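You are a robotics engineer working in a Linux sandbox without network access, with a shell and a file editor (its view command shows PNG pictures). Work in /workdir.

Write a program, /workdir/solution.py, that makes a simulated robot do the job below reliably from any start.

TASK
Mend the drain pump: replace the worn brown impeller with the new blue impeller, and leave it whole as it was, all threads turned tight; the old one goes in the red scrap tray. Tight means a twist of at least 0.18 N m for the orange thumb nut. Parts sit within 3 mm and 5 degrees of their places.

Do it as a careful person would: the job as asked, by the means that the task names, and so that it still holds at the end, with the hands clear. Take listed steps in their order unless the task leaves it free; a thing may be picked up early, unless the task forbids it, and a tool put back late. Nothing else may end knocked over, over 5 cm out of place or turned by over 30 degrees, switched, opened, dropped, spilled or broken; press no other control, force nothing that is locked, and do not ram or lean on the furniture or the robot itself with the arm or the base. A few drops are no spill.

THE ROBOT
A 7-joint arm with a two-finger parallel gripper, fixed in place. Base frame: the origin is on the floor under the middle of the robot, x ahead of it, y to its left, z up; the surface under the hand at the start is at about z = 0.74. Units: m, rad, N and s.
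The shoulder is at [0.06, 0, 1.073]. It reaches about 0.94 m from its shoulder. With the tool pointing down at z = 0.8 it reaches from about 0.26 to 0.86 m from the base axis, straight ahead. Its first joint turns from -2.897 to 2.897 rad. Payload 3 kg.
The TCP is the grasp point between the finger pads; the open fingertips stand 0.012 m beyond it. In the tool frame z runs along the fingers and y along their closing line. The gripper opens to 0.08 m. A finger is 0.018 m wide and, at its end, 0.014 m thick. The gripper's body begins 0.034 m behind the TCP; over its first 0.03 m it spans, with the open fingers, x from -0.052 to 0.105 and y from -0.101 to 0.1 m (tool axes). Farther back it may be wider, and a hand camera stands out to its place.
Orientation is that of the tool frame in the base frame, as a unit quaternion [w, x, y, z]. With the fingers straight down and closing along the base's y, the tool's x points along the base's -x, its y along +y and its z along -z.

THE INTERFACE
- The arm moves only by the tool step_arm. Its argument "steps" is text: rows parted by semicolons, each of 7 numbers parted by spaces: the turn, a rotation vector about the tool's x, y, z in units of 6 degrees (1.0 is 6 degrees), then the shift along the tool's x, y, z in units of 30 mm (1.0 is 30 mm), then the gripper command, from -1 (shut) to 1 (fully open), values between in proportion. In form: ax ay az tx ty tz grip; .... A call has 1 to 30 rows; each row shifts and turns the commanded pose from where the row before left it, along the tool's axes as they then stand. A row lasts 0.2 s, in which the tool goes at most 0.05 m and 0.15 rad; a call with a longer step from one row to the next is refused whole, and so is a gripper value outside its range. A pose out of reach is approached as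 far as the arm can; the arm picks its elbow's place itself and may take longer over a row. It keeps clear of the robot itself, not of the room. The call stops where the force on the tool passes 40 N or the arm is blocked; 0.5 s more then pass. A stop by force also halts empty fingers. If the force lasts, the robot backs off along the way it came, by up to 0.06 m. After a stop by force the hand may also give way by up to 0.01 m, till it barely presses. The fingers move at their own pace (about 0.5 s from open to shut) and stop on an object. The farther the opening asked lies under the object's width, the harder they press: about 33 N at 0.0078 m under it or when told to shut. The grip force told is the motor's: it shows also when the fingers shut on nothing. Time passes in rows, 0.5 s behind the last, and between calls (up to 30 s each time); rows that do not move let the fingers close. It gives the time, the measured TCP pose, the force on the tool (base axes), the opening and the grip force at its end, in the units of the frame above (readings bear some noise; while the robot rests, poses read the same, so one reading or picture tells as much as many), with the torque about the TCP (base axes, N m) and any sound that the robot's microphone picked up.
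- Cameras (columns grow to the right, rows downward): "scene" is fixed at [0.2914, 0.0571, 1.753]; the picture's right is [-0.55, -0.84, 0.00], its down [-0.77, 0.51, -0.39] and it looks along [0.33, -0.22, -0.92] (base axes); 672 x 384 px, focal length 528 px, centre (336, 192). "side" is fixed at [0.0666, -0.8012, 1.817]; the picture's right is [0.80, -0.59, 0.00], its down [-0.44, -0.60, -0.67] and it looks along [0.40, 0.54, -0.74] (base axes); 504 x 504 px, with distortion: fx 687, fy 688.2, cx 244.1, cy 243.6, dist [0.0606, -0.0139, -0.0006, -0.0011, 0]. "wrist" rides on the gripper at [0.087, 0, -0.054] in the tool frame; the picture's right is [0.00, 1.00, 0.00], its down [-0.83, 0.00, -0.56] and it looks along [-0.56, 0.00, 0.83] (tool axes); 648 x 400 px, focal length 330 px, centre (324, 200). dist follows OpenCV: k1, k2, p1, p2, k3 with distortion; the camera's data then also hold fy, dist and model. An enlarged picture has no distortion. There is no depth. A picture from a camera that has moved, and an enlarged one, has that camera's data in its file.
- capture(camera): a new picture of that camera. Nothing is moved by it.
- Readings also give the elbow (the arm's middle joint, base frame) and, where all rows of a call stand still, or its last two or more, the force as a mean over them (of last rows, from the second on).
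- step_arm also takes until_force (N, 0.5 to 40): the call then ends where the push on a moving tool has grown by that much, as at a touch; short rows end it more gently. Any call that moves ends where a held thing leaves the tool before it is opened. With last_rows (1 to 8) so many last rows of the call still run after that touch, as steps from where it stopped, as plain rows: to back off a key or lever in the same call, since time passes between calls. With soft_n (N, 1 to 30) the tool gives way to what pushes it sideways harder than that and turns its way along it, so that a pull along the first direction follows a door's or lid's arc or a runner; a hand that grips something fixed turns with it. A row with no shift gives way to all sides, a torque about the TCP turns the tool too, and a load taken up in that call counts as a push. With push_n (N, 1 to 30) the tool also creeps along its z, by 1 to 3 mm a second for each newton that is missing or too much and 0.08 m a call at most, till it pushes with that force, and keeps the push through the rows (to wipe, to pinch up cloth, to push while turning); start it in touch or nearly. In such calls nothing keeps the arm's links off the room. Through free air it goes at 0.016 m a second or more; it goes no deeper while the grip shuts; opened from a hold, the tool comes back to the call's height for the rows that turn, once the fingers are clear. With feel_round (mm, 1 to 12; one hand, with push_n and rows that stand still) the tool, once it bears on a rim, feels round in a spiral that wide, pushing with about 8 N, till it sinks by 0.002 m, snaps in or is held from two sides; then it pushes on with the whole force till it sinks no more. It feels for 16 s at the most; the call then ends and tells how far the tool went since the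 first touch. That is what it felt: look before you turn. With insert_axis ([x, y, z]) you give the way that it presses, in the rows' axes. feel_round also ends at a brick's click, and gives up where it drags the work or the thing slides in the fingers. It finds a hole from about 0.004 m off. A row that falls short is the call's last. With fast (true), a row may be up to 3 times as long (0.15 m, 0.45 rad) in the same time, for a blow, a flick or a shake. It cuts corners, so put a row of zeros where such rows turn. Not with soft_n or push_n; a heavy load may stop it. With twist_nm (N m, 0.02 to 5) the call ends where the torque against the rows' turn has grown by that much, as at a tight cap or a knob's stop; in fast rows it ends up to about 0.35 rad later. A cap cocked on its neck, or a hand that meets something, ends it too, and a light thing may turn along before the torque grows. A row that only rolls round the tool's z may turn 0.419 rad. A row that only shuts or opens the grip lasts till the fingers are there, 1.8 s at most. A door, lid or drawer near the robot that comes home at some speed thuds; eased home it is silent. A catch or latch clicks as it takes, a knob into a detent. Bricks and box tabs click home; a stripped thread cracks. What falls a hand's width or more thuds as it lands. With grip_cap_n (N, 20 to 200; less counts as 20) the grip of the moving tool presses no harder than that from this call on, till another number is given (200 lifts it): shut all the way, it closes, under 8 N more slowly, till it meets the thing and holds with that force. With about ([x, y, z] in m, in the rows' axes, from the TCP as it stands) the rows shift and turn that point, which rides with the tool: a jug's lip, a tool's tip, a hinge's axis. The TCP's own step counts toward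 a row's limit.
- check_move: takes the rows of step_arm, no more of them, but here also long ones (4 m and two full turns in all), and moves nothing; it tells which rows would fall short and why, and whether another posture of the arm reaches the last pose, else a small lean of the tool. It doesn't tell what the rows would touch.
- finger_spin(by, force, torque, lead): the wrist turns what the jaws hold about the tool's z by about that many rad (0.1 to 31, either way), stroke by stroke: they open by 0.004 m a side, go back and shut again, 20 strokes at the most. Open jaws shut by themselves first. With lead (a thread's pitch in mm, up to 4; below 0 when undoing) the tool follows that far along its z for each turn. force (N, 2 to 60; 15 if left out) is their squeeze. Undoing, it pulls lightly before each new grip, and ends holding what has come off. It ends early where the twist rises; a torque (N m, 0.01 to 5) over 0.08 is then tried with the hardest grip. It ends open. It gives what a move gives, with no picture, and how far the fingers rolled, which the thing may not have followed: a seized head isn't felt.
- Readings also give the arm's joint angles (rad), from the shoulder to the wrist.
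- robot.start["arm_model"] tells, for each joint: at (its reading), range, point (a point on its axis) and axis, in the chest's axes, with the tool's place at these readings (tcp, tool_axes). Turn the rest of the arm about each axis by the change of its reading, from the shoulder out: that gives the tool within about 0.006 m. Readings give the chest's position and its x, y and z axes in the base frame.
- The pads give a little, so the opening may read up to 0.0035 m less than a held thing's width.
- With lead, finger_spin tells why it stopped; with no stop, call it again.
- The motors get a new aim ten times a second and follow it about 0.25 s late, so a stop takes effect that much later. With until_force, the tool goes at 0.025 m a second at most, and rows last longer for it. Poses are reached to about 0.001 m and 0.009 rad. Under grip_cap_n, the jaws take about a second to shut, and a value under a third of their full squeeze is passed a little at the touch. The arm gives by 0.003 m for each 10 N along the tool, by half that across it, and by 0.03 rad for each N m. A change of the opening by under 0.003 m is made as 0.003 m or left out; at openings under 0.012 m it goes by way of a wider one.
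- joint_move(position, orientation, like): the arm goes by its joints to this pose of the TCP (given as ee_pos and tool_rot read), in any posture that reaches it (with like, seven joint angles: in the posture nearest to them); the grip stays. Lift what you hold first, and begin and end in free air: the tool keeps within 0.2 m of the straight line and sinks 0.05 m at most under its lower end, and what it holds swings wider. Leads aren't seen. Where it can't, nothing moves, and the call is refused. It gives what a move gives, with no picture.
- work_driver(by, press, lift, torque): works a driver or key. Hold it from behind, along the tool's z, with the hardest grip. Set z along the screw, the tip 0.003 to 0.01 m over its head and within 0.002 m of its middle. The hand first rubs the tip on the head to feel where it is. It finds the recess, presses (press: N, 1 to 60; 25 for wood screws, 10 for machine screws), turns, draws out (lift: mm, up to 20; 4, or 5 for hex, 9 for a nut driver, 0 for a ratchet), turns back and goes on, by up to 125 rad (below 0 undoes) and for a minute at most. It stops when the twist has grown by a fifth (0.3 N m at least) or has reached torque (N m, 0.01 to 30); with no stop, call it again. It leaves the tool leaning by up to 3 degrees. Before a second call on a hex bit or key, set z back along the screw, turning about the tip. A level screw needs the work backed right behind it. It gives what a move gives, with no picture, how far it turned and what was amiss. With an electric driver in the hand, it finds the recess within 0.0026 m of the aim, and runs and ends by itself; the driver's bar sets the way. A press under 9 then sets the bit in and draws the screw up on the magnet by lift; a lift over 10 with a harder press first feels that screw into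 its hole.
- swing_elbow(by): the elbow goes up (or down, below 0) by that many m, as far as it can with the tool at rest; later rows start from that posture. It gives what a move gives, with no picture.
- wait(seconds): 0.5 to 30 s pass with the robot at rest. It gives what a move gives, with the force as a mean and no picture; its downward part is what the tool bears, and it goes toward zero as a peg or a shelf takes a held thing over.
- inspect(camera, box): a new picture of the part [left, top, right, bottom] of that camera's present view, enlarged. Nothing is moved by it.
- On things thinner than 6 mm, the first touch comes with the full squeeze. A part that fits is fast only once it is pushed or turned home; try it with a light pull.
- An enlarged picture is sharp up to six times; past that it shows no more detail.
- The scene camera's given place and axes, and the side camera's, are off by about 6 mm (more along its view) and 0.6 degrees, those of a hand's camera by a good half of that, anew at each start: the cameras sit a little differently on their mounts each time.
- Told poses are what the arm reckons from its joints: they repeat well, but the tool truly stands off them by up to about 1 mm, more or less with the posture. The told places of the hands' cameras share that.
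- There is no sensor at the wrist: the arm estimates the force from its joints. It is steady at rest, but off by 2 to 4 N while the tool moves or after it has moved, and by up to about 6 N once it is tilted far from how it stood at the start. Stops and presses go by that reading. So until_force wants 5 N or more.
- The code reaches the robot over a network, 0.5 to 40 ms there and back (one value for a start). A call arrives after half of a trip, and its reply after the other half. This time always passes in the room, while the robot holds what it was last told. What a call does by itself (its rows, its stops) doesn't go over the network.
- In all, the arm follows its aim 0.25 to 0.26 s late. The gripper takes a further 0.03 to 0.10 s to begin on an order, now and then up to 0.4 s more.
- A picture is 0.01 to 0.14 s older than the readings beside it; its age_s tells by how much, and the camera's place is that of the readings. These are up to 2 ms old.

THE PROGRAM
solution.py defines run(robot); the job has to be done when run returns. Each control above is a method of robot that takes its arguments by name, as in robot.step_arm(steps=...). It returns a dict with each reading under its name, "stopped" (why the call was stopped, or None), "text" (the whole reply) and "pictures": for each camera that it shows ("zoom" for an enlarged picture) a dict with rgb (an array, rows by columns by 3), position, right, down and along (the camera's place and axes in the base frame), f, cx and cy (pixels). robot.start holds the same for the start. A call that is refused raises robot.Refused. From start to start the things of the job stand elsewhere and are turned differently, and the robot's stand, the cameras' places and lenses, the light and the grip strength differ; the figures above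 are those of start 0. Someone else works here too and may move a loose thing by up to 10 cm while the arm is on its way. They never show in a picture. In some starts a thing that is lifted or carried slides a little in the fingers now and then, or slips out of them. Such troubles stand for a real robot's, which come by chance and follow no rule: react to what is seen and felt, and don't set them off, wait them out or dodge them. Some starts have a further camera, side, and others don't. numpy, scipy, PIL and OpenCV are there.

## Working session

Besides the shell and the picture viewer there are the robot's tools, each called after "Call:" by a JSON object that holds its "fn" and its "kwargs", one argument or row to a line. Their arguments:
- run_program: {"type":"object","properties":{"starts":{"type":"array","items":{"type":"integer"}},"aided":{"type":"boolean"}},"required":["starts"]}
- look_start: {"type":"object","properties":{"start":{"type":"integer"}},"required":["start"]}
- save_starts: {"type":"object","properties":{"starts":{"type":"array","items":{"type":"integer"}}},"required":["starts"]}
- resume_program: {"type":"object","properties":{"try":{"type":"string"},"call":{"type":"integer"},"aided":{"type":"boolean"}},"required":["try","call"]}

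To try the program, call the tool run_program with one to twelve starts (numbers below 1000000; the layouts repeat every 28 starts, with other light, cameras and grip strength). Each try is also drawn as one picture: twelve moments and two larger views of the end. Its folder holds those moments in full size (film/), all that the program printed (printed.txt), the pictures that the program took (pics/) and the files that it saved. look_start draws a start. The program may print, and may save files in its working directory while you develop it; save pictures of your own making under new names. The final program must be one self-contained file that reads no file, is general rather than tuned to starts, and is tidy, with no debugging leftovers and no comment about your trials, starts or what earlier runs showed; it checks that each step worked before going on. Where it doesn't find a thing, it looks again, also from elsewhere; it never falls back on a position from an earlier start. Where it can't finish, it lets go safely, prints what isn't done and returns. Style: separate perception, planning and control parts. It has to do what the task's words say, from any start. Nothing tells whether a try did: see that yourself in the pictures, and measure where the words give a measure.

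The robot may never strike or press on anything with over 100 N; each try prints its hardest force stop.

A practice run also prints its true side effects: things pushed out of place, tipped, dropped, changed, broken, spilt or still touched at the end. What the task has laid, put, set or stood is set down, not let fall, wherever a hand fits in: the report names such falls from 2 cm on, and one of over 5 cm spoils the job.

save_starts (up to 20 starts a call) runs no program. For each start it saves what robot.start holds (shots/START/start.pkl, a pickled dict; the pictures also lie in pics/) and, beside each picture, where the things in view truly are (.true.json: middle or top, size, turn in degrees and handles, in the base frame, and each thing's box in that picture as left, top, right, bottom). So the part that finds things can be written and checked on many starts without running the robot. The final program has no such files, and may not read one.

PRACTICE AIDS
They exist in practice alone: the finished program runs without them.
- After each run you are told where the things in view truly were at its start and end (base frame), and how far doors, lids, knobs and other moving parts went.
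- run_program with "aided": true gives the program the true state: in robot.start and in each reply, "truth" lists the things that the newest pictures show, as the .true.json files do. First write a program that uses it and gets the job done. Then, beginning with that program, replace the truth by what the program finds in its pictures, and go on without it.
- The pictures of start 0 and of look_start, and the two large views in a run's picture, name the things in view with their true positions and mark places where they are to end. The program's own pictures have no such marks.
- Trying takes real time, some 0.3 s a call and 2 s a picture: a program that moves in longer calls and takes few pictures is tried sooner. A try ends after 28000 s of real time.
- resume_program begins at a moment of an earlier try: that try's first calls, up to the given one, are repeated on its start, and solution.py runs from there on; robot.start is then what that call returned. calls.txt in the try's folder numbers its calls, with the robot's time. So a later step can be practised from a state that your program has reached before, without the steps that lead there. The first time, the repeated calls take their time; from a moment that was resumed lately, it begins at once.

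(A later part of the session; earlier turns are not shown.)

```bash
cd /workdir; wc -l src/*.py; cat build.sh; cat src/d_planning.py
```

```text
  252 src/a_geometry.py
  186 src/b_models.py
  572 src/c_perception.py
  314 src/d_planning.py
  295 src/e_control.py
  483 src/f_job.py
 2102 total
#!/bin/bash
# ./build.sh [dev ["PARAMS python line"]]
cd /workdir; cat src/[a-f]_*.py > solution.py
[ "$1" = dev ] && cat dev/trace.py >> solution.py
[ -n "$2" ] && { echo "$2" >> solution.py; cat dev/inject.py >> solution.py; }
python3 -m py_compile solution.py && wc -l solution.py
# =============================================================================
# Planning
# =============================================================================

SHOULDER = np.array([0.06, 0.0, 1.073])
UPPER_ARM, FOREARM = 0.327, 0.393
CRUISE = TABLE + PUMP_TOP + 0.05    # at this height of the TCP, the hand and its load pass over the pump
LOOKOUT = TABLE + 0.34              # and at this height over all else on the table
MAST = np.array([-0.172, 0.175])    # the upright pole on the robot's stand
MOST_HEADING = 2.0                  # the arm can turn this far without meeting it
MIDDLE_YAW = np.pi / 4              # hand's yaw against the arm's heading with the last joint at its middle
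YAW_ROOM = 2.4
MOST_LEAN = 1.0                     # near the table the hand can lean this far back,
CAMERA_LEAN = 0.5                   # and this far towards its camera


def heading(point):
    return bearing(point - SHOULDER)


def wrist_turn(hand):
    """How far the last joint is from its middle at this pose."""
    return wrap(yaw_of(hand) - heading(origin(hand)) - MIDDLE_YAW)


def wrist_of(hand):
    along, out = hand[:3, 2], ray(heading(origin(hand)))
    return origin(hand) - 0.207 * along - 0.088 * unit(out - (out @ along) * along)


def overreach(hand):
    """By how much the wrist would be too far from the shoulder, or too near if below 0."""
    distance = np.linalg.norm(wrist_of(hand) - SHOULDER)
    return distance - np.clip(distance, 0.235, 0.705)


def wrist_bend(hand):
    """By how much the fingers point lower than the forearm, with the elbow up."""
    out, arm = ray(heading(origin(hand))), wrist_of(hand) - SHOULDER
    length = np.linalg.norm(arm)
    at_wrist = np.arccos(np.clip((FOREARM ** 2 + length ** 2 - UPPER_ARM ** 2) / (2 * FOREARM * length), -1, 1))
    return np.arctan2(arm[2], arm @ out) - at_wrist - 0.21 - np.arctan2(hand[2, 2], hand[:3, 2] @ out)


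def needs_wrist_over(hand):
    """Whether the fingers point so far outwards that the wrist has to be turned over."""
    return wrist_bend(hand) < -0.42


def reachable(hand):
    if needs_wrist_over(hand):
        return not overreach(hand) and abs(wrap(wrist_turn(hand) + np.pi)) < YAW_ROOM - 0.4
    return not overreach(hand) and abs(wrist_turn(hand)) < YAW_ROOM


def within_reach(hand):
    for _ in range(4):
        hand = shifted(hand, -overreach(hand) * ray(heading(origin(hand))))
    return hand


def in_front(point):
    """Whether the hand can go over a point and stay clear of the robot's own stand."""
    return 0.24 < flat_distance(point, SHOULDER) < 0.95 and abs(heading(point)) < MOST_HEADING


def behind_mast(elbow, wrist):
    """Whether the forearm, which bulges to its left, passes on the far side of the mast."""
    forearm = at_height(wrist - elbow, 0)
    along, left, _ = apply(spin(-bearing(forearm)), at_height(MAST - elbow[:2], 0))
    return 0 < along < np.linalg.norm(forearm) and left < 0.08


def way_round_mast():
    """Poses that take the hand out round the mast, and back to the front over the shoulder."""
    for angle, radius, height in ((2.25, 0.53, 1.12), (2.55, 0.55, 1.15), (2.85, 0.52, 1.2), (3.15, 0.45, 1.25),
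                                  (3.25, 0.14, 1.38), (2.5, 0.12, 1.38), (1.6, 0.14, 1.38), (1.3, 0.3, 1.3),
                                  (1.3, 0.42, 1.12)):
        yield hand_pose(at_height(SHOULDER + radius * ray(angle), height), angle)


def upright_posture(hand):
    """Rough joint angles for a pose, with the elbow up and over the arm's line; the last is from its middle."""
    return np.array([heading(origin(hand)), -0.3, 0.0, 2.3, 0.0, 1.05, -wrist_turn(hand)])


def turning_poses(hand):
    """High poses on the way to another: a level one, and one that the arm reaches with its wrist either way up."""
    angle = heading(origin(hand))
    place = at_height(SHOULDER + 0.42 * ray(angle), LOOKOUT)
    return hand_pose(place, angle), hand_pose(place, angle + np.pi, 0.8 * ray(angle - np.pi / 2))


def overturned_posture(hand):
    """Rough joint angles for the leaning turning pose, with the wrist turned over to the side the hand leans to."""
    angle = heading(origin(hand))
    side = 1 if wrap(bearing(hand[:3, 2]) - angle) > 0 else -1
    return np.array([angle + 0.6 * side, -0.5, -0.5 * side, 2.5, 2.6 * side, -0.35, 0.8 + 0.5 * side])


def raised_to(hand, height):
    return pose(at_height(origin(hand), height), hand[:3, :3])


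def facing(point, turn_by=0.0, height=LOOKOUT):
    """A pose from which the hand camera has the point in the clear upper part of its picture."""
    yaw = heading(point) + turn_by
    back = 0.42 * (height + 0.054 - point[2]) - 0.087
    return within_reach(hand_pose(at_height(point - back * ray(yaw), height), yaw))


def views_round(point):
    """Poses from which the point is seen from four sides."""
    return [facing(point, turn_by) for turn_by in (-1.4, 0, 1.5, 3.0)]


def lookouts(point):
    """Poses from which to search round a point: from several sides, then farther afield."""
    radius = np.clip(flat_distance(point, SHOULDER), 0.42, 0.7)
    for aside, turns in ((0, (0, -1.4, 1.5, 3.0)), (0.45, (0, 1.5)), (-0.45, (0, -1.4)), (-0.9, (0,)), (0.9, (0,))):
        angle = np.clip(heading(point) + aside, 0.2 - MOST_HEADING, MOST_HEADING - 0.2)
        for turn_by in turns:
            yield facing(at_height(SHOULDER + radius * ray(angle), TABLE), turn_by)


def calibration_poses(pump):
    """Views of the pump from all sides, heights and both halves of the picture."""
    middle = origin(pump)
    for turn_by, aside, rise in ((-1.3, 0, 0), (0, 0.07, 0.01), (0, -0.07, 0.01), (1.1, 0, 0.07), (2.5, 0, 0)):
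        yaw = heading(middle) + turn_by
        yield within_reach(hand_pose(at_height(middle + aside * ray(yaw + np.pi / 2), CRUISE + rise), yaw))


def yaw_between_studs(pump):
    """The handiest yaw at which the camera looks, and the fingers go down, between two studs."""
    return min(bearing(pump[:3, 0]) + STUD_ANGLES, key=lambda yaw: abs(wrap(yaw - heading(origin(pump)) - 0.3)))


def nearest_yaw(point, yaw):
    """The yaw, or the nearest to it that the wrist allows over a point."""
    natural = heading(point) + MIDDLE_YAW
    return natural + np.clip(wrap(yaw - natural), -YAW_ROOM + 0.2, YAW_ROOM - 0.2)


def yaw_facing_in(pump, stud):
    """The yaw at which the camera sees a stud with the pump behind it."""
    return nearest_yaw(stud, bearing(origin(pump) - stud))


def yaw_for_turning(pump, stud):
    """The yaw at the middle of a stroke on a nut, at which both fingers are farthest from the cover's pipe."""
    natural = heading(stud) + MIDDLE_YAW
    return natural + wrap(bearing(origin(pump) - stud) - natural, np.pi)


def sits_well(item):
    """Whether a held item is straight and deep enough in the fingers to be fitted."""
    point, axis = apply(item.grip, item.part.grip * UP), item.grip[:3, 2]
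    return np.hypot(*axis[:2]) < 0.05 and abs(point[0]) < 0.003 and -0.003 < point[2] < 0.005


def hand_over_seat(seat, item, yaw, height):
    """The pose at which a held item is over its seat, with its foot at a height above the table.

    The cover is turned as it was, or by a third of a turn from that if the wrist does not allow it.
    """
    hand = hand_pose(origin(seat), yaw)
    if item.part is COVER:
        yaw += bearing(seat[:3, 0]) - bearing((hand @ item.grip)[:3, 0])
        hands = [hand_pose(origin(seat), yaw + third) for third in np.radians([0, 120, 240])]
        hand = next(hand for hand in hands if abs(wrist_turn(hand)) < YAW_ROOM)
    return shifted(hand, at_height(origin(seat), TABLE + height) - origin(hand @ item.grip))


def pitched(angle):
    """A turn about the closing line of a hand that has no yaw."""
    return pose(rotation=turn(angle * Y))


def holds_on(part):
    """Where the fingers can close on a part, the best first: (width, depth of the grip, frames closed on along y)."""
    yaws = [spin(yaw) for yaw in np.radians(np.arange(0, 360, 10))]
    yield part.width, part.grip - part.waist, [pose(part.waist * UP) @ yaw for yaw in yaws]
    if part is COVER:
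        ears = [spin(angle) @ pose((STUD_CIRCLE, 0, 2.5 * MM)) for angle in STUD_ANGLES]
        yield EAR_WIDTH, 0.0, [ear @ spin(yaw) for ear in ears for yaw in (0, np.pi)]
    if part in (WORN, SPARE):
        yield 2 * part.radius, 0.0, [pose(3 * MM * UP) @ yaw for yaw in yaws]


def grips_of(item, width, depth, holds):
    """Ways to take a loose part across its axis, as (cost, pose).

    Along the axis is best, and next best a grip from which the part can be set down upright.
    """
    ways = []
    for hold in holds:
        for pitch in np.radians(np.arange(-180, 180, 6)):
            frame = item.frame @ hold @ pitched(pitch)
            if tilt_of(frame) > MOST_LEAN:
                continue
            askew = max(pitch - MOST_LEAN, -pitch - CAMERA_LEAN, 0)
            cost = 100 * (pitch != 0) + 100 * abs(pitch) + 500 * askew + 40 * tilt_of(frame)
            if item.part is COVER and item.grip is not None:
                cost += 30 * abs(wrap(bearing(hold[:3, 0]) - yaw_of(inverse(item.grip))))
            ways += [(cost + 10 * shallow / MM, frame @ hand_pose((depth + shallow) * UP, 0))
                     for shallow in (0, 3.5 * MM, 7 * MM)
                     if depth + shallow < FINGERTIP + 4 * MM
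                     and (depth + shallow - FINGERTIP) * abs(np.sin(pitch)) < 0.1 * width]
    return ways


def settings_of(item, place):
    """Ways to put a held part on a level place, as (cost, pose).

    Upright is best. A part that is being turned over may be let go just above the place.
    """
    ways, shape = [], surface_of(item.part.solids, 3 * MM)
    for pitch in spread(-MOST_LEAN, MOST_LEAN, 0.05):
        hand = pitched(pitch) @ hand_pose((0, 0, 0), 0)
        frame = hand @ item.grip
        hand = shifted(hand, -at_height(apply(frame, item.part.middle), apply(frame, shape)[:, 2].min()))
        cost = 400 * max(tilt_of(frame) - 0.05, 0) + 20 * abs(pitch)
        ways += [(cost + 15 * gap / MM, pose(place + gap * UP) @ spin(yaw) @ hand)
                 for gap in (0, 4 * MM, 8 * MM) for yaw in np.radians(np.arange(0, 360, 10))]
    return ways


def places_in_tray(tray):
    """The tray's middle, and before it places nearer the robot if the tray is far off."""
    room = TRAY_INSIDE / 2 - 0.04
    places = apply(tray, lattice(spread(-room[0], room[0], 0.004), spread(-room[1], room[1], 0.004), [0.0]))
    beyond = np.maximum(np.linalg.norm((places - SHOULDER)[:, :2], axis=1) - 0.76, 0)
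    nearest = places[np.argmin(3 * beyond + np.linalg.norm(places - origin(tray), axis=1))]
    return list(np.linspace(nearest, origin(tray), 3))


class Bench:
    """A map of the table round the pump, for choosing places and keeping the hand clear."""

    CELL, HALF = 2.5 * MM, 0.7

    def __init__(self, middle):
        axis = np.arange(-self.HALF, self.HALF, self.CELL)
        self.shape = (len(axis), len(axis))
        self.points = lattice(middle[0] + axis, middle[1] + axis, [TABLE])
        self.bare = np.zeros(len(self.points), bool)
        self.chosen, self.shunned = [], []

    def add(self, view):
        pixels = view.project(self.points)
        self.bare |= view.inside(pixels) & view.sample(bare_table(view), pixels)

    def strike_out(self, place, radius):
        self.bare &= np.linalg.norm((self.points - place)[:, :2], axis=1) > radius

    def _cells(self, points):
        index = np.rint((points[:, :2] - self.points[0, :2]) / self.CELL).astype(int)
        return np.ravel_multi_index(index.T, self.shape, mode="clip")

    def _heights(self, solids, margin):
        heights = np.full(len(self.points), TABLE)
        if solids:
            points = surface_of(solids, 1.7 * MM)
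            np.maximum.at(heights, self._cells(points), points[:, 2])
        return ndimage.maximum_filter(heights.reshape(self.shape), 2 * round(margin / self.CELL) + 1).ravel()

    def clearest(self, ways, opening, obstacles, between=()):
        """The cheapest way that keeps the hand clear of things known and unknown; None if all would hit.

        The solids that go between the fingers need no margin, and are approached along the fingers.
        """
        close, wide = self._heights(obstacles, 2.5 * MM), self._heights(obstacles, 20 * MM)
        body = PALM + finger_solids(opening)
        shape = np.r_[surface_of(PALM, 6 * MM), surface_of(finger_solids(opening), 4 * MM), surface_of(NECK, 0.012)]
        wrist = 0.07 * np.array([rotation @ UP for rotation in attitudes(0.25)])
        taken = surface_of(between, 2 * MM) if between else np.zeros((0, 3))
        best, best_cost = None, np.inf
        for cost, hand in sorted(ways, key=lambda way: way[0]):
            if cost > best_cost:
                break
            if not reachable(hand):
                continue
            points = np.r_[apply(hand, shape), wrist_of(hand) + wrist]
            cells, height = self._cells(points), points[:, 2]
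            if np.any(height < close[cells] + 2 * MM) or hidden_by(body, apply(inverse(hand), taken), 100 * UP).any():
                continue
            far = np.linalg.norm((points - origin(hand))[:, :2], axis=1) > 0.08
            cost += 0.15 * np.sum(far & ~self.bare[cells] & (close[cells] == TABLE))
            cost += min(0.5 * np.sum(height < wide[cells] + 2 * MM), 60) + 8 * abs(wrist_turn(hand) + 0.4)
            cost += 150 * sum(gap_between(hand, bad) < 0.012 for bad in self.shunned) + 300 * needs_wrist_over(hand)
            if cost < best_cost:
                best, best_cost = hand, cost
        self.chosen = [] if best is None else [best]
        return best

    def shun_last_choice(self):
        self.shunned, self.chosen = self.shunned + self.chosen, []

    def parking(self, part, pump, others):
        """A bare place near the pump with room for the hand, or None."""
        def distance(point):
            return np.linalg.norm((self.points - point)[:, :2], axis=1)

        room = ndimage.distance_transform_edt(self.bare.reshape(self.shape)).ravel() * self.CELL - part.radius
        from_pump, from_arm = distance(origin(pump)), distance(SHOULDER)
        usable = (room > 0.03) & (from_pump > 0.18) & (from_arm > 0.33) & (from_arm < 0.72)
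        usable &= np.arctan2(*(self.points - SHOULDER).T[1::-1]) < MOST_HEADING - 0.35
        for other in others:
            usable &= distance(origin(other.frame)) > part.radius + other.part.radius + 0.045
        cost = from_pump + 2 * np.maximum(0.07 - room, 0) + 0.3 * np.abs(from_arm - 0.48)
        return self.points[usable][np.argmin(cost[usable])] if usable.any() else None
```

```bash
cd /workdir; cat src/e_control.py
```

```text
# =============================================================================
# Control
# =============================================================================

FULL_OPENING = 0.08
STROKE = 2.1        # how far the wrist rolls with one grip on a nut
ROLL_STEP = 0.41
NUT_GRIP = 35       # at this force the pads slip on a nut before its thread can come to harm


class Setback(Exception):
    """A step did not work."""

    weight = 1      # how many tries it counts for


class NotFound(Setback):
    """A thing was sought from all lookouts in vain."""

    weight = 4


class OutOfReach(Setback):
    """The hand did not get to a pose, though nothing was in its way."""


class Arm:
    """Moves of the hand. A move that cannot be made, or loses the load, raises a Setback."""

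    def __init__(self, robot):
        self.robot, self.reading = robot, robot.start
        self.asked, self.loaded, self.wrist_over = FULL_OPENING, False, False
        model = robot.start["arm_model"]
        self.middle_roll = float(np.mean(model["range"][6]))
        self.detour = list(way_round_mast()) if behind_mast(*np.array(model["point"])[3:5]) else []

    # ---- readings ------------------------------------------------------------

    def call(self, control, if_refused=Setback, **arguments):
        try:
            reply = control(**arguments)
        except self.robot.Refused as refusal:
            raise if_refused(f"the robot refused a call: {refusal}") from refusal
        self.reading = {**self.reading, **reply}
        return reply

    @property
    def pose(self):
        w, x, y, z = self.reading["tool_rot"]
        return pose(self.reading["ee_pos"], Rotation.from_quat([x, y, z, w]).as_matrix())

    @property
    def height(self):
        return self.reading["ee_pos"][2]

    @property
    def gap(self):
        return self.reading["finger_gap"]

    @property
    def holding(self):
        return self.gap > 0.004 and self.reading["grip_force"] > 1

    def confirm_hold(self):
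        """Whether the fingers hold something. On a soft part their force may fail for a moment."""
        if not self.holding:
            self.call(self.robot.wait, seconds=0.5)
        return self.holding

    # ---- rows ----------------------------------------------------------------

    def row(self, rotvec=(0, 0, 0), shift=(0, 0, 0)):
        return np.r_[np.divide(rotvec, np.radians(6)), np.divide(shift, 0.03), 2 * self.asked / FULL_OPENING - 1]

    def jaw_row(self, opening):
        self.asked = min(opening, FULL_OPENING)
        return self.row()

    def roll_rows(self, angle, advance=0.0, step=ROLL_STEP):
        """A roll, clockwise from above, and an advance along the fingers."""
        count = max(1, int(np.ceil(abs(angle) / step)))
        return [self.row(angle / count * UP, advance / count * UP)] * count

    def path_rows(self, start, target, step):
        """A straight way between two poses, rolling the way round that keeps the last joint in its range."""
        yaw, lean, shift = yaw_of(start), lean_of(start), origin(target) - origin(start)
        roll = self.reading["joint angles"][6] - self.middle_roll
        roll += wrap(heading(origin(target)) - heading(origin(start)))
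        swing = roll + wrap(yaw_of(target) - yaw - roll)
        tip = lean_of(target) - lean
        count = max(1, int(np.ceil(max(np.linalg.norm(shift) / step, (abs(swing) + np.linalg.norm(tip)) / 0.14))))
        way = [hand_pose(origin(start) + share * shift, yaw + share * swing, lean + share * tip)
               for share in np.linspace(0, 1, count + 1)]
        steps = [inverse(before) @ after for before, after in zip(way, way[1:])]
        return [self.row(rotvec_of(step[:3, :3]), origin(step)) for step in steps]

    def step(self, rows, **options):
        """Run the rows of one call; returns why it was stopped, if it was."""
        steps = "; ".join(" ".join(f"{value:.4f}" for value in row) for row in rows)
        reason = self.call(self.robot.step_arm, steps=steps, **options)["stopped"]
        if self.loaded and not self.confirm_hold():
            raise Setback("the load slipped out of the fingers")
        return reason

    def send(self, rows, **options):
        """Run rows; returns whether the force or twist that the options name ended them."""
        for first in range(0, len(rows), 30):
            reason = self.step(rows[first:first + 30], **options)
            if reason:
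                met = "as much as was asked" in reason or "torque grew" in reason
                if not met and "left the tool" not in reason:
                    raise Setback("the hand was blocked")
                return met
        return False

    # ---- moves ---------------------------------------------------------------

    def move(self, target, step=0.04, **options):
        """Go straight to a pose; returns whether a touch ended the move."""
        for _ in range(5):
            if self.send(self.path_rows(self.pose, target, step), **options):
                return True
            if gap_between(self.pose, target) < 0.005:
                return False
        raise OutOfReach("the hand does not get to its place")

    def settle(self, target):
        """Get exactly to a pose. The joints stick on tiny steps, so each correction comes with a short lift."""
        if gap_between(self.pose, target) > 0.003:
            self.move(target, step=0.015)
        for _ in range(4):
            error = origin(target) - origin(self.pose)
            if np.hypot(*error[:2]) < 0.3 * MM and gap_between(self.pose, target) < 0.7 * MM:
                return
            above = shifted(target, 2 * MM * UP)
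            self.send(self.path_rows(self.pose, above, 0.01) + [self.row()] + self.path_rows(above, target, 0.01))

    def rise(self, height=CRUISE):
        if self.wrist_over:
            self.turn_wrist_back()
        if self.height < height - 0.003:
            self.move(within_reach(raised_to(self.pose, height)), step=0.03)

    def lift_elbow(self):
        """Rolls of the wrist make the elbow drift sideways; bring it back over the arm's line."""
        aside = np.cross(ray(heading(origin(self.pose))), np.subtract(self.reading["elbow"], SHOULDER))[2]
        if abs(aside) > 0.08:
            self.call(self.robot.swing_elbow, by=0.3)

    def come_to_front(self):
        """An arm that starts hooked round the mast has to go the long way to the table."""
        while self.detour:
            self.move(self.detour[0])
            self.detour.pop(0)

    def by_joints(self, hand, posture):
        x, y, z, w = Rotation.from_matrix(hand[:3, :3]).as_quat()
        like = [*posture[:6], posture[6] + self.middle_roll]
        self.call(self.robot.joint_move, OutOfReach, position=list(origin(hand)), orientation=[w, x, y, z], like=like)

    def unfold(self, hand):
        """Go by the joints to a pose high over another, in the arm's usual posture."""
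        with suppress(OutOfReach):
            self.rise(LOOKOUT)
        hand = within_reach(raised_to(hand, LOOKOUT))
        self.by_joints(hand, upright_posture(hand))

    def turn_wrist_over(self, hand):
        level, leaning = turning_poses(hand)
        self.travel(level)
        self.by_joints(leaning, overturned_posture(hand))
        self.wrist_over = True

    def turn_wrist_back(self):
        level, leaning = turning_poses(self.pose)
        with suppress(OutOfReach):
            self.move(raised_to(self.pose, max(self.height, CRUISE)), step=0.03)
        self.move(leaning)
        self.wrist_over = False
        self.by_joints(level, upright_posture(level))

    def travel(self, target):
        """Go up, across and down to a pose at or above the cruising height."""
        try:
            self.rise(target[2, 3])
            self.lift_elbow()
            if self.height > target[2, 3] + 0.01:
                self.move(within_reach(raised_to(target, self.height)))
            self.move(target)
        except OutOfReach:
            self.unfold(target)
            self.move(target)
        self.move(target)

    def hover(self, hand):
        """Go to the cruising height over a pose, and higher if the hand leans before or after."""
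        lean = max(lean_angle(hand), lean_angle(self.pose))
        above = within_reach(raised_to(hand, CRUISE + np.clip(0.15 * (lean - 0.05), 0, 0.06)))
        if needs_wrist_over(hand):
            self.turn_wrist_over(hand)
            self.move(above)
        else:
            self.travel(above)

    def lower(self, hand, force, slack=0.0):
        """Go gently down to a pose, or past it by the slack; returns how far above it the hand stopped.

        The force reading is rough, so an early touch counts only if it comes twice at the same height.
        """
        goal = shifted(hand, -slack * UP)
        for _ in range(6):
            if not self.move(goal, step=0.004 if force > 6 else 0.0015, until_force=force):
                break
            first = self.height
            if first < hand[2, 3] + 1.5 * MM:
                break
            self.move(shifted(self.pose, 0.003 * UP))
            if not self.move(goal, step=0.0015, until_force=force) or self.height > first - MM:
                break
        return self.height - hand[2, 3]

    def feel_for_hole(self):
        """Press lightly on a rim and feel round until the load sinks."""
        self.step([self.row()] * 2, push_n=8, feel_round=3)

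    def trundle(self, way):
        """Roll a ring that stands on its edge between the pads, by pressing it on the table and going on."""
        pressed = shifted(self.pose, -2.5 * MM * UP)
        self.send(self.path_rows(self.pose, pressed, MM) + self.path_rows(pressed, shifted(pressed, way), 2 * MM))

    # ---- fingers -------------------------------------------------------------

    def open(self, opening):
        """Let go. Fingers that meet a wall as they open are eased off it, or they would lift it."""
        self.loaded = False
        self.send([self.jaw_row(opening)])
        if 0.012 < self.gap < self.asked - 0.003:
            self.send([self.jaw_row(self.gap - 0.0032)])

    def opening_round(self, part):
        """The opening that frees a held part."""
        return max(part.opening, self.gap + 0.007)

    def grasp(self, part):
        opening = self.asked
        self.send([self.jaw_row(part.squeeze)], grip_cap_n=200)
        if not self.confirm_hold() or not part.width - part.give - 0.004 < self.gap < opening - 0.004:
            self.open(max(opening, self.opening_round(part)))
            raise Setback(f"the fingers did not close on the {part.name}")
        self.loaded = True

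    def roll_back(self, yaw):
        """Rows that let go of a nut and roll the open fingers round it to a yaw."""
        return [self.jaw_row(NUT.opening)] + self.roll_rows(wrap(yaw_of(self.pose) - yaw))

    def regrip(self, yaw, squeeze):
        """Take a new grip on a nut at another yaw."""
        self.send(self.roll_back(yaw) + [self.row(), self.jaw_row(squeeze)], grip_cap_n=NUT_GRIP)
        if abs(self.gap - NUT.width) > 0.004:
            raise Setback("the fingers did not close on the nut")

    def twist_after(self, angle):
        """Roll a little, and read the torque against the roll once the hand is at rest."""
        self.send(self.roll_rows(angle))
        return self.reading["moment"][2]


class Eyes:
    """The hand camera. Its place is reckoned from the hand's, so that both are in exactly the same frame."""

    def __init__(self, robot, arm):
        self.robot, self.arm = robot, arm
        self.whole = View(robot.start["pictures"]["wrist"])
        self.mount = inverse(arm.pose) @ self.whole.told
        self.correction, self.wood = np.eye(4), USUAL_WOOD

    def box_round(self, point, radius):
        self.whole.frame = self.arm.pose @ self.mount @ self.correction
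        pixel, half = self.whole.project(point), radius * self.whole.scale(point)
        low, high = np.maximum(pixel - half, 0), np.minimum(pixel + half, self.whole.size)
        return [int(value) for value in (*low, *high)] if np.all(high - low > 30) else None

    def look(self, point=None, radius=None):
        """A new picture: the whole view, or an enlarged one round a point."""
        box = None if point is None else self.box_round(point, radius)
        if box:
            picture = self.arm.call(self.robot.inspect, camera="wrist", box=box)["pictures"]["zoom"]
        else:
            picture = self.arm.call(self.robot.capture, camera="wrist")["pictures"]["wrist"]
        hand = self.arm.pose
        view = View({**picture, "position": origin(hand @ self.mount)}, self.correction, self.wood)
        view.add_hand(hand, self.arm.gap)
        return view
```

```bash
cd /workdir; cat src/f_job.py
```

```text
# =============================================================================
# The job
# =============================================================================

TIGHT = 0.27                # twist to be read; the task asks for 0.18, and the reading is rough
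RUNNING_SQUEEZE = 0.021     # opening asked for on a nut that turns freely
HOME = 2 * MM               # a part that is seen no higher than this above its seat is down
LEAD = THREAD_PITCH * STROKE / (2 * np.pi)      # how far a nut goes in one stroke


class Repair:
    """The steps of the job. Each checks its result, and can be begun again after a Setback."""

    def __init__(self, robot):
        self.robot, self.work, self.bench = robot, Work(), None
        self.arm = Arm(robot)
        self.eyes = Eyes(robot, self.arm)

    # ---- looking -------------------------------------------------------------

    def look_from(self, hand, *box):
        """A picture from a pose, or from as near to it as the arm gets."""
        with suppress(OutOfReach):
            self.arm.travel(hand)
        return self.eyes.look(*box)

    def search(self, what, near, spot):
        """Look from one lookout after another until spot(view) gives something."""
        for hand in lookouts(near):
            found = spot(self.look_from(hand))
            if found is not None:
                return found
        raise NotFound(f"the {what} was not found")

    def find_pump(self, near):
        work = self.work
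        nuts = [nut for nut in work.nuts if nut.fitted]
        work.pump = self.search("pump", near, lambda view: spot_pump(view, work.pump_model(), nuts))

    def check_pump(self, view):
        if not see_pump(self.work, view):
            self.find_pump(origin(self.work.pump))
            raise Setback("the pump was not where it had been")

    def look_at(self, item):
        return self.eyes.look(item.middle, item.part.radius + 0.03)

    def leads(self, view, item, near):
        """Places within reach at which a picture may show an item, the nearest first."""
        return sorted(filter(in_front, candidates(self.work, view, item)), key=lambda point: flat_distance(point, near))

    def spot_upright(self, view, item):
        """An upright item anywhere in a picture: patches of its colour are enlarged and tried one by one."""
        for point in self.leads(view, item, origin(self.work.pump))[:6]:
            if see_standing(self.work, self.eyes.look(point, item.part.radius + 0.03), item, point):
                return

    def examine(self, item, near):
        """Look at a place from four sides; returns whether the item lies there, in whatever pose."""
        centre = at_height(near, TABLE + 0.04)
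        views = [self.look_from(hand, centre, SEARCH_SPAN + 0.02) for hand in views_round(centre)]
        return see_anywhere(self.work, views, item, centre)

    def search_afield(self, item, near):
        """Examine each new patch of an item's colour that the lookouts show."""
        examined = []

        def spot(view):
            for point in self.leads(view, item, near)[:2]:
                if len(examined) < 5 and all(flat_distance(point, place) > 0.08 for place in examined):
                    examined.append(point)
                    if self.examine(item, point):
                        return item.frame
            return None

        self.search(item.name, near, spot)

    def look_at_seat(self, item, yaw):
        """Whether an item is on its seat, seen from above it."""
        self.arm.hover(hand_pose(origin(self.work.seat(item)), yaw))
        view = self.eyes.look(origin(self.work.pump) + 0.09 * UP, 0.09)
        self.check_pump(view)
        return see_seated(self.work, view, item)

    def check_seated(self, item, yaw):
        if not self.look_at_seat(item, yaw):
            self.work.lose(item, origin(self.work.seat(item)))
            raise Setback(f"the {item.name} is not on its seat")

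    def locate(self, item):
        """Find an item if it is missing: where it was lost, back on its seat, or farther afield."""
        work = self.work
        if item.fitted or item.frame is not None:
            return
        near, seat = item.near, origin(work.seat(item))
        found = self.examine(item, near)
        at_seat = np.linalg.norm(origin(item.frame) - seat) < 0.01 if found else flat_distance(near, seat) < 0.04
        if not (at_seat and self.look_at_seat(item, yaw_between_studs(work.pump)) or found):
            self.search_afield(item, near)

    def find_tray(self):
        work, tray = self.work, None
        near = origin(work.pump if work.tray is None else work.tray)
        if work.tray is not None:
            tray = scrap_tray(self.look_from(facing(near, height=CRUISE + 0.06)))
        work.tray = self.search("scrap tray", near, scrap_tray) if tray is None else tray

    def calibrate_camera(self):
        work = self.work
        self.eyes.correction, self.eyes.wood = np.eye(4), wood_colour(self.eyes.look(), origin(work.pump))
        views = [self.look_from(hand, origin(work.pump) + 0.1 * UP, 0.08) for hand in calibration_poses(work.pump)]
        correction, pump = calibrate(views, work.pump_model(), work.pump)
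        if not all(judge([view], work.pump_model(), pump, []).edges > 0.7 for view in views):
            raise Setback("the views of the pump do not agree")
        self.eyes.correction, work.pump = correction, pump

    def map_table(self):
        work = self.work
        self.bench = Bench(origin(work.pump))
        middle = origin(work.pump) - 0.08 * ray(heading(origin(work.pump)))
        for turn_by in (2.9, 1.5, 0, -1.5):
            view = self.look_from(within_reach(hand_pose(at_height(middle, LOOKOUT), heading(middle) + turn_by)))
            self.bench.add(view)
            if work.tray is None:
                work.tray = scrap_tray(view)
            if work.spare.frame is None:
                self.spot_upright(view, work.spare)

    def survey(self):
        scene = View(self.arm.call(self.robot.capture, camera="scene")["pictures"]["scene"])
        hint = spot_pump(scene, self.work.pump_model(), self.work.nuts)
        self.find_pump(scene.ground(scene.centre, TABLE) if hint is None else origin(hint))
        self.calibrate_camera()
        self.map_table()
        if self.work.spare.frame is None:
            self.search_afield(self.work.spare, origin(self.work.pump))

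    # ---- taking hold ---------------------------------------------------------

    def straddle(self, hand, opening, start=TABLE):
        """Bring the open fingers to a pose: gently from a height on, and the last of the way along their length."""
        self.arm.open(opening)
        short = shifted(hand, -(0.028 + 0.03 * lean_angle(hand)) * hand[:3, 2])
        self.arm.move(raised_to(short, max(start, short[2, 3])), step=0.03)
        if self.arm.lower(short, 8) > 6 * MM or self.arm.lower(hand, 8) > 2 * MM:
            raise Setback("the fingers met something on their way down")

    def reach_fitted(self, item, yaw):
        """Put the open fingers round an item on the pump."""
        work, part = self.work, item.part
        self.check_seated(item, yaw)
        self.straddle(hand_pose(origin(item.frame) + part.grip * UP, yaw), part.opening)
        if not see_between_fingers(work, self.eyes.look(), item):
            raise Setback(f"the {item.name} is not between the fingers")
        self.arm.settle(hand_pose(origin(item.frame) + part.grip * UP, yaw))

    def plan_grip(self, item):
        """The hand's pose on a loose item, and the opening to get there with."""
        for width, depth, holds in holds_on(item.part):
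            ways = grips_of(item, width, depth, holds)
            for opening in (width + 0.016, width + 0.008):
                hand = self.bench.clearest(ways, opening, self.work.surroundings(item), item.solids())
                if hand is not None:
                    return hand, opening
        self.work.lose(item, item.middle)
        raise Setback(f"there is no way to take the {item.name}")

    def reach_loose(self, item):
        """Put the open fingers round an item that is not on its seat."""
        work, arm = self.work, self.arm
        arm.hover(hand_pose(item.middle, nearest_yaw(item.middle, yaw_of(self.plan_grip(item)[0]))))
        at_pump = flat_distance(item.middle, origin(work.pump)) < 0.16
        if at_pump:
            see_pump(work, self.eyes.look())
        above = self.look_at(item)
        if not see_loose(work, above, item, 0.015):
            work.lose(item, item.middle)
            raise Setback(f"the {item.name} is not where it was")
        hand, opening = self.plan_grip(item)
        hold = inverse(item.frame) @ hand
        if gap_between(raised_to(hand, arm.height), arm.pose) > 0.003:
            arm.hover(hand)
        self.straddle(hand, opening, TABLE + PUMP_TOP if at_pump else TABLE)
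        if not see_on_approach(work, above, self.eyes.look(), item) or gap_between(item.frame @ hold, hand) > 0.008:
            work.lose(item, item.middle)
            raise Setback(f"the {item.name} is not between the fingers")
        arm.settle(item.frame @ hold)

    def lift(self, item):
        """Close the fingers on an item and lift it; returns False if it withstands a light pull."""
        work, arm = self.work, self.arm
        arm.grasp(item.part)
        start, fitted = arm.pose, item.fitted
        work.held, item.fitted, item.grip = item, False, inverse(start) @ item.frame
        if arm.move(shifted(start, 0.008 * UP), step=0.002, until_force=7):
            arm.move(start)
            arm.open(arm.opening_round(item.part))
            work.held, item.fitted = None, fitted
            return False
        arm.move(shifted(start, 0.028 * UP), step=0.025)
        return True

    def pick_up(self, item):
        if item.fitted:
            self.reach_fitted(item, yaw_between_studs(self.work.pump))
        else:
            self.reach_loose(item)
        if not self.lift(item):
            raise Setback(f"the {item.name} does not come off")

    def hold(self, item):
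        """Have an item in the fingers, above the pump's height."""
        if self.work.held is not item:
            self.locate(item)
            if item.fitted and item.part is NUT:
                self.unscrew(item)
            else:
                self.pick_up(item)
        self.arm.rise()

    def hold_straight(self, item):
        """Have an item in the fingers as it is needed for fitting; if it lay otherwise, it is stood up first."""
        for _ in range(6):
            self.hold(item)
            if see_load(self.work, self.eyes.look()) and sits_well(item):
                return
            self.park(item)
        raise Setback(f"the {item.name} cannot be stood upright")

    # ---- putting down --------------------------------------------------------

    def release(self):
        item, self.work.held = self.work.held, None
        self.arm.open(self.arm.opening_round(item.part))
        self.arm.move(shifted(self.arm.pose, 0.03 * UP), step=0.015)

    def plan_setting(self, places):
        """The first of the places that the held item can be put on, and the hand's pose there."""
        item = self.work.held
        opening = self.arm.opening_round(item.part)
        for place in places:
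            hand = self.bench.clearest(settings_of(item, place), opening, self.work.surroundings(item))
            if hand is not None:
                return place, hand
            self.bench.strike_out(place, 0.01)
        raise Setback(f"there is no room to set the {item.name} down")

    def set_down(self, places, ground):
        """Put the held item, as upright as can be, on a place that shows the colour of the ground."""
        work, arm, item = self.work, self.arm, self.work.held
        see_load(work, self.eyes.look())
        place, hand = self.plan_setting(places)
        goal = origin(hand @ item.grip)
        arm.hover(hand)
        view = self.eyes.look()
        seen = see_load(work, view)
        if not see_bare(work, view, place, ground):
            self.bench.strike_out(place, item.part.radius)
            raise Setback(f"the place for the {item.name} is taken")
        hand = shifted(hand, goal - origin(hand @ item.grip))
        arm.move(shifted(hand, (0.018 if seen else 0.05) * UP), step=0.03)
        if arm.lower(hand, 5, slack=0.003) > 0.012 and seen:
            self.bench.strike_out(place, item.part.radius)
            raise Setback(f"the {item.name} met something on its way down")
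        lying = arm.pose @ item.grip
        if item.part is RING and tilt_of(lying) > 1.2:
            arm.trundle(-0.02 * ray(bearing(lying[:3, 2])))
        item.frame = pose(at_height(origin(lying), place[2])) @ spin(bearing(lying[:3, 0]))
        self.release()
        arm.rise(arm.height + 0.05)
        if tilt_of(lying) > 0.5 or not see_loose(work, self.look_at(item), item, 0.012):
            work.lose(item, place)
            self.locate(item)

    def park(self, item):
        self.hold(item)
        place = self.bench.parking(item.part, self.work.pump, self.work.loose())
        if place is None:
            raise Setback(f"there is no free place for the {item.name}")
        self.set_down([place], "wood")

    def scrap(self, item):
        self.hold(item)
        self.find_tray()
        self.set_down(places_in_tray(self.work.tray), "red")
        if not self.work.in_tray(item):
            raise Setback(f"the {item.name} is not in the scrap tray")

    def check_scrap(self, item):
        if self.work.held is None and item.frame is not None:
            self.find_tray()
            if not see_loose(self.work, self.look_at(item), item, 0.015):
                self.work.lose(item, origin(self.work.tray))
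        self.locate(item)
        if self.work.held or not self.work.in_tray(item):
            self.scrap(item)

    # ---- fitting -------------------------------------------------------------

    def aim(self, item, yaw, height):
        """Look at the load and the pump; returns the pose that has the load at a height over its seat."""
        view = self.eyes.look()
        if not see_load(self.work, view) or not sits_well(item):
            raise Setback(f"the {item.name} has slid in the fingers")
        self.check_pump(view)
        return hand_over_seat(self.work.seat(item), item, yaw, height)

    def insert(self, item):
        """Put an item on its seat; a nut as far as it goes without turning."""
        work, arm, part = self.work, self.arm, item.part
        self.hold_straight(item)
        yaw = yaw_facing_in(work.pump, origin(work.seat(item))) if part is NUT else yaw_between_studs(work.pump)
        arm.hover(hand_over_seat(work.seat(item), item, yaw, part.entry))
        arm.move(self.aim(item, yaw, part.entry + 0.012), step=0.015)
        arm.settle(self.aim(item, yaw, part.entry + 0.0025))
        rest = THREAD_LENGTH if part is NUT else 0.0
        down = hand_over_seat(work.seat(item), item, yaw, part.seat + rest)
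        margin = min((part.entry - part.seat - rest) / 2 + 0.2 * MM, 3 * MM)
        if arm.lower(down, 5, slack=0.002) > margin:
            arm.feel_for_hole()
        if arm.height > down[2, 3] + margin:
            arm.move(shifted(arm.pose, 0.025 * UP), step=0.005)
            self.park(item)
            raise Setback(f"the {item.name} did not go down on its seat")
        item.fitted, item.height = True, rest
        self.release()

    def fit(self, item):
        self.locate(item)
        if not item.fitted or item.height > HOME:
            self.insert(item)
        self.check_seated(item, yaw_between_studs(self.work.pump))
        if item.height > HOME:
            raise Setback(f"the {item.name} stands too high")

    # ---- nuts ----------------------------------------------------------------

    def reach_nut(self, nut):
        """Put the open fingers round a nut on its stud; returns the yaw at the middle of a stroke."""
        yaw = yaw_for_turning(self.work.pump, origin(self.work.seat(nut)))
        self.reach_fitted(nut, yaw)
        return yaw

    def stroke(self, yaw, way, lead=LEAD / 2, squeeze=RUNNING_SQUEEZE, **options):
        """Take a new grip and turn a nut so many strokes down, or up if below 0.

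        The hand overshoots so short an advance, and is therefore told only half of the nut's.
        """
        self.arm.regrip(yaw + way * STROKE / 2, squeeze)
        self.arm.send(self.arm.roll_rows(way * STROKE, way * lead), **options)

    def follow_nut(self, nut, yaw):
        """See between the fingers how high a nut has got, and bring the hand level with it."""
        work, arm = self.work, self.arm
        arm.send(arm.roll_back(yaw))
        work.pump = shifted(work.pump, at_height(origin(arm.pose) - origin(work.seat(nut)), 0))
        if not see_seated(work, self.eyes.look(), nut):
            raise Setback("the nut is not between the fingers")
        arm.settle(hand_pose(origin(nut.frame) + NUT.grip * UP, yaw))

    def unscrew(self, nut):
        """Turn a nut up its thread until a light pull takes it off."""
        yaw = self.reach_nut(nut)
        for _ in range(5):
            if nut.height > THREAD_LENGTH - HOME and self.lift(nut):
                return
            for count in range(2 + max(0, round((THREAD_LENGTH - nut.height) / LEAD))):
                self.stroke(yaw, -1, squeeze=NUT.squeeze if count < 2 else RUNNING_SQUEEZE)
            self.follow_nut(nut, yaw)
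        raise Setback("the nut does not come off its thread")

    def screw_on(self, nut):
        """Put a nut on its stud and run it down to the cover, without clamping that yet."""
        self.locate(nut)
        if not nut.fitted or nut.height > THREAD_LENGTH + HOME:
            self.insert(nut)
        yaw = self.reach_nut(nut)
        for _ in range(5):
            if nut.height < HOME:
                return self.arm.rise()
            way_to_go = THREAD_LENGTH if nut.height > THREAD_LENGTH - HOME else nut.height - 0.5 * MM
            for _ in range(round(way_to_go / LEAD)):
                self.stroke(yaw, 1)
            self.follow_nut(nut, yaw)
        raise Setback("the nut does not run down its thread")

    def holds_twist(self, yaw):
        """Measure the twist on a nut in small steps, against the readings of the same roll in the air."""
        arm = self.arm
        arm.send(arm.roll_back(yaw + STROKE / 2))
        idle = np.mean([arm.twist_after(STROKE / 12) for _ in range(8)])
        arm.regrip(yaw + STROKE / 2, NUT.squeeze)
        twists = []
        while len(twists) < 24:
            twists.append(arm.twist_after(STROKE / 32) - idle)
            if len(twists) >= 3 and np.mean(twists[-3:]) > TIGHT:
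                return True
        return False

    def nip_up(self, nut):
        """Turn a nut on a little; returns whether it is tight after that."""
        self.locate(nut)
        if not nut.fitted or nut.height > HOME:
            self.screw_on(nut)
        yaw = self.reach_nut(nut)
        self.stroke(yaw, 0.5, lead=0.0, squeeze=NUT.squeeze, twist_nm=0.32)
        tight = self.holds_twist(yaw)
        self.arm.send(self.arm.roll_back(yaw))
        self.check_seated(nut, yaw)
        return tight and nut.height < HOME

    def tighten(self):
        """Go round the nuts until all are tight twice over, for tightening one may ease the others."""
        tight_in_a_row = 0
        for nut in self.work.nuts * 10:
            tight_in_a_row = tight_in_a_row + 1 if self.nip_up(nut) else 0
            if tight_in_a_row == 2 * len(self.work.nuts):
                return
        raise Setback("the nuts do not get tight")

    # ---- the whole -----------------------------------------------------------

    def steps(self):
        work = self.work
        yield "bring the arm to the table", self.arm.come_to_front, ()
        yield "find the pump", self.survey, ()
        for number, nut in enumerate(work.nuts, 1):
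            yield f"take off nut {number}", self.park, (nut,)
        yield "take off the cover", self.park, (work.cover,)
        yield "take out the seal ring", self.park, (work.ring,)
        yield "put the worn impeller in the scrap tray", self.scrap, (work.worn,)
        yield "fit the new impeller", self.fit, (work.spare,)
        yield "fit the seal ring", self.fit, (work.ring,)
        yield "fit the cover", self.fit, (work.cover,)
        for number, nut in enumerate(work.nuts, 1):
            yield f"screw on nut {number}", self.screw_on, (nut,)
        yield "tighten the nuts", self.tighten, ()
        yield "see that the worn impeller still lies in the scrap tray", self.check_scrap, (work.worn,)

    def back_off(self):
        """Note a load that is gone, let go of all but a load, and lift the hand."""
        work, arm = self.work, self.arm
        if self.bench:
            self.bench.shun_last_choice()
        if work.held and not arm.holding:
            work.lose(work.held, origin(arm.pose))
        if not work.held:
            arm.open(max(arm.asked, arm.gap + 0.008 * arm.holding, 0.015))
        arm.rise()

    def persist(self, step, arguments=(), tries=12):
        """Do a step, beginning it again after a setback; returns the last setback if it never worked."""
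        trouble = None
        while tries > 0:
            try:
                if trouble:
                    self.back_off()
                step(*arguments)
                return None
            except Setback as setback:
                trouble, tries = setback, tries - setback.weight
        return trouble

    def withdraw(self):
        """Set down what is still held and lift the hand clear."""
        self.persist(self.back_off, tries=2)
        if self.work.held:
            self.persist(self.park, (self.work.held,), tries=3)
        self.persist(self.back_off, tries=2)
        self.persist(self.arm.rise, (CRUISE + 0.05,), tries=2)


def run(robot):
    repair = Repair(robot)
    steps = list(repair.steps())
    for index, (_, step, arguments) in enumerate(steps):
        trouble = repair.persist(step, arguments)
        if trouble:
            repair.withdraw()
            print(f"Stopped: {trouble}. Not done: " + "; ".join(name for name, _, _ in steps[index:]) + ".")
            return
    repair.withdraw()
    print("The impeller is replaced, the nuts are tight and the worn impeller is in the scrap tray.")
```

```bash
cd /workdir; ls runs | tail -8; cat dev/mkresume.py; cat dev/near.txt; grep -n -i "joint_move\|refus\|!!" runs/037*/log.txt | head -20; grep -n "joint_move" runs/037*/calls.txt | head; cat runs/037*/calls.txt | tail -5 | cut -c1-250
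```

```text
032_start65
032_start66
032_start67
033_start13
034_start13
035_start66
036_start13
037_start66
"""python3 dev/mkresume.py RUN CALL 'python lines using job, w'  -> solution.py that goes on from that state"""
exec(open('/workdir/dev/vis.py').read())
import base64,subprocess
run,call,body=sys.argv[1],int(sys.argv[2]),sys.argv[3]
vs=views_of(run); d=vs[min(n for n in vs if n>=call)]
st=pickle.load(open('shots/%d/start.pkl'%(int(run.split('start')[1])%28),'rb'))
L=lambda x: x.tolist() if isinstance(x,np.ndarray) else x
state=dict(pump=L(d['pump']),tray=L(d['tray']),items=[[L(x) for x in i] for i in d['items']],corr=L(inverse(d['told'])@d['frame']),wood=L(d['wood']),model=st['arm_model'])
subprocess.run(['./build.sh','dev'])
open('solution.py','a').write('''
_ST=%r
def _go(robot):
    A=lambda x: None if x is None else np.array(x)
    robot.start={**robot.start,**robot.capture(camera='wrist'),'arm_model':_ST['model']}
    _S['most']=330; job=Repair(robot); w=job.work; _S['job']=job; job.arm.detour=[]; job.arm.asked=max(job.arm.gap,0.02)
    w.pump,w.tray=A(_ST['pump']),A(_ST['tray']); job.eyes.correction,job.eyes.wood=A(_ST['corr']),A(_ST['wood'])
    for it,(name,seat,fitted,frame,grip,height) in zip(w.items,_ST['items']):
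        it.fitted,it.frame,it.height=fitted,A(frame),height
        if not fitted and frame is None: it.near=origin(job.arm.pose)
    job.map_table()
    %s
    job.withdraw()
_run=_go
'''%(state,body.replace('\n','\n    ')))
g=globals(); go=grips_of; n=w.nuts[2]
g['grips_of']=lambda *a:[(c-400*needs_wrist_over(h),h) for c,h in go(*a)]
print(job.persist(job.hold_straight,(n,),4))
g['grips_of']=go
for turn_by,r in ((0.5,0.072),(-0.3,0.07)):
    if w.held is None: break
    c=origin(w.pump); p=c-r*ray(heading(c)+turn_by); job.arm.travel(hand_pose(at_height(p,CRUISE),heading(c))); job.arm.move(raised_to(job.arm.pose,TABLE+0.125)); _p('!! DROP'); job.arm.open(0.045); w.lose(n,p); job.arm.rise()
    print(job.persist(job.hold_straight,(n,),4))
46:1050.8 c35     arm joint_move  [0.0989, 0.4185, 1.0795] F [-2.6, 0.5, -1.9] Mz -0.21 gap 0.0199 0.1 q567 [-2.477, -0.297, -0.766] el 0.02 
65:1072.9 c50 !! SETBACK in hold_straight the robot refused a call: it found no way there; nothing moved [([0.17, 0.598, 0.84], 86.0, 0), ([0.08, 0.59, 0.84], 161.0, 0), ([0.099, 0.424, 1.072], -110.0, 8)]
81:1078.9 c58 !! SETBACK in set_down the robot refused a call: it found no way there; nothing moved [([0.17, 0.598, 0.84], 86.0, 0), ([0.08, 0.59, 0.84], 161.0, 0), ([0.139, 0.429, 1.07], -82.0, 10)]
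97:1083.9 c66 !! SETBACK in set_down the robot refused a call: it found no way there; nothing moved [([0.17, 0.598, 0.84], 86.0, 0), ([0.08, 0.59, 0.84], 161.0, 0), ([0.143, 0.429, 1.069], -79.0, 11)]
115:1091.1 c76 !! SETBACK in set_down the robot refused a call: it found no way there; nothing moved [([0.17, 0.598, 0.84], 86.0, 0), ([0.08, 0.59, 0.84], 161.0, 0), ([0.147, 0.432, 1.067], -113.0, 12)]
126:1098.5 c86 !! CRASH Traceback (most recent call last):
146:Refused: it found no way there; nothing moved
155:    c=origin(w.pump); p=c-r*ray(heading(c)+turn_by); job.arm.travel(hand_pose(at_height(p,CRUISE),heading(c))); job.arm.move(raised_to(job.arm.pose,TABLE+0.125)); _p('!! DROP'); job.arm.open(0.045); w.lose(n,p); job.arm.rise()
164:    self.call(self.robot.joint_move, OutOfReach, position=list(origin(hand)), orientation=[w, x, y, z], like=like)
167:    raise if_refused(f"the robot refused a call: {refusal}") from refusal
168:<run_path>.OutOfReach: the robot refused a call: it found no way there; nothing moved
655:655 1050.8 s joint_move
702 1095.6 s step_arm
703 1096.3 s step_arm
704 1097.0 s step_arm
705 1097.8 s step_arm
706 1098.5 s step_arm
```

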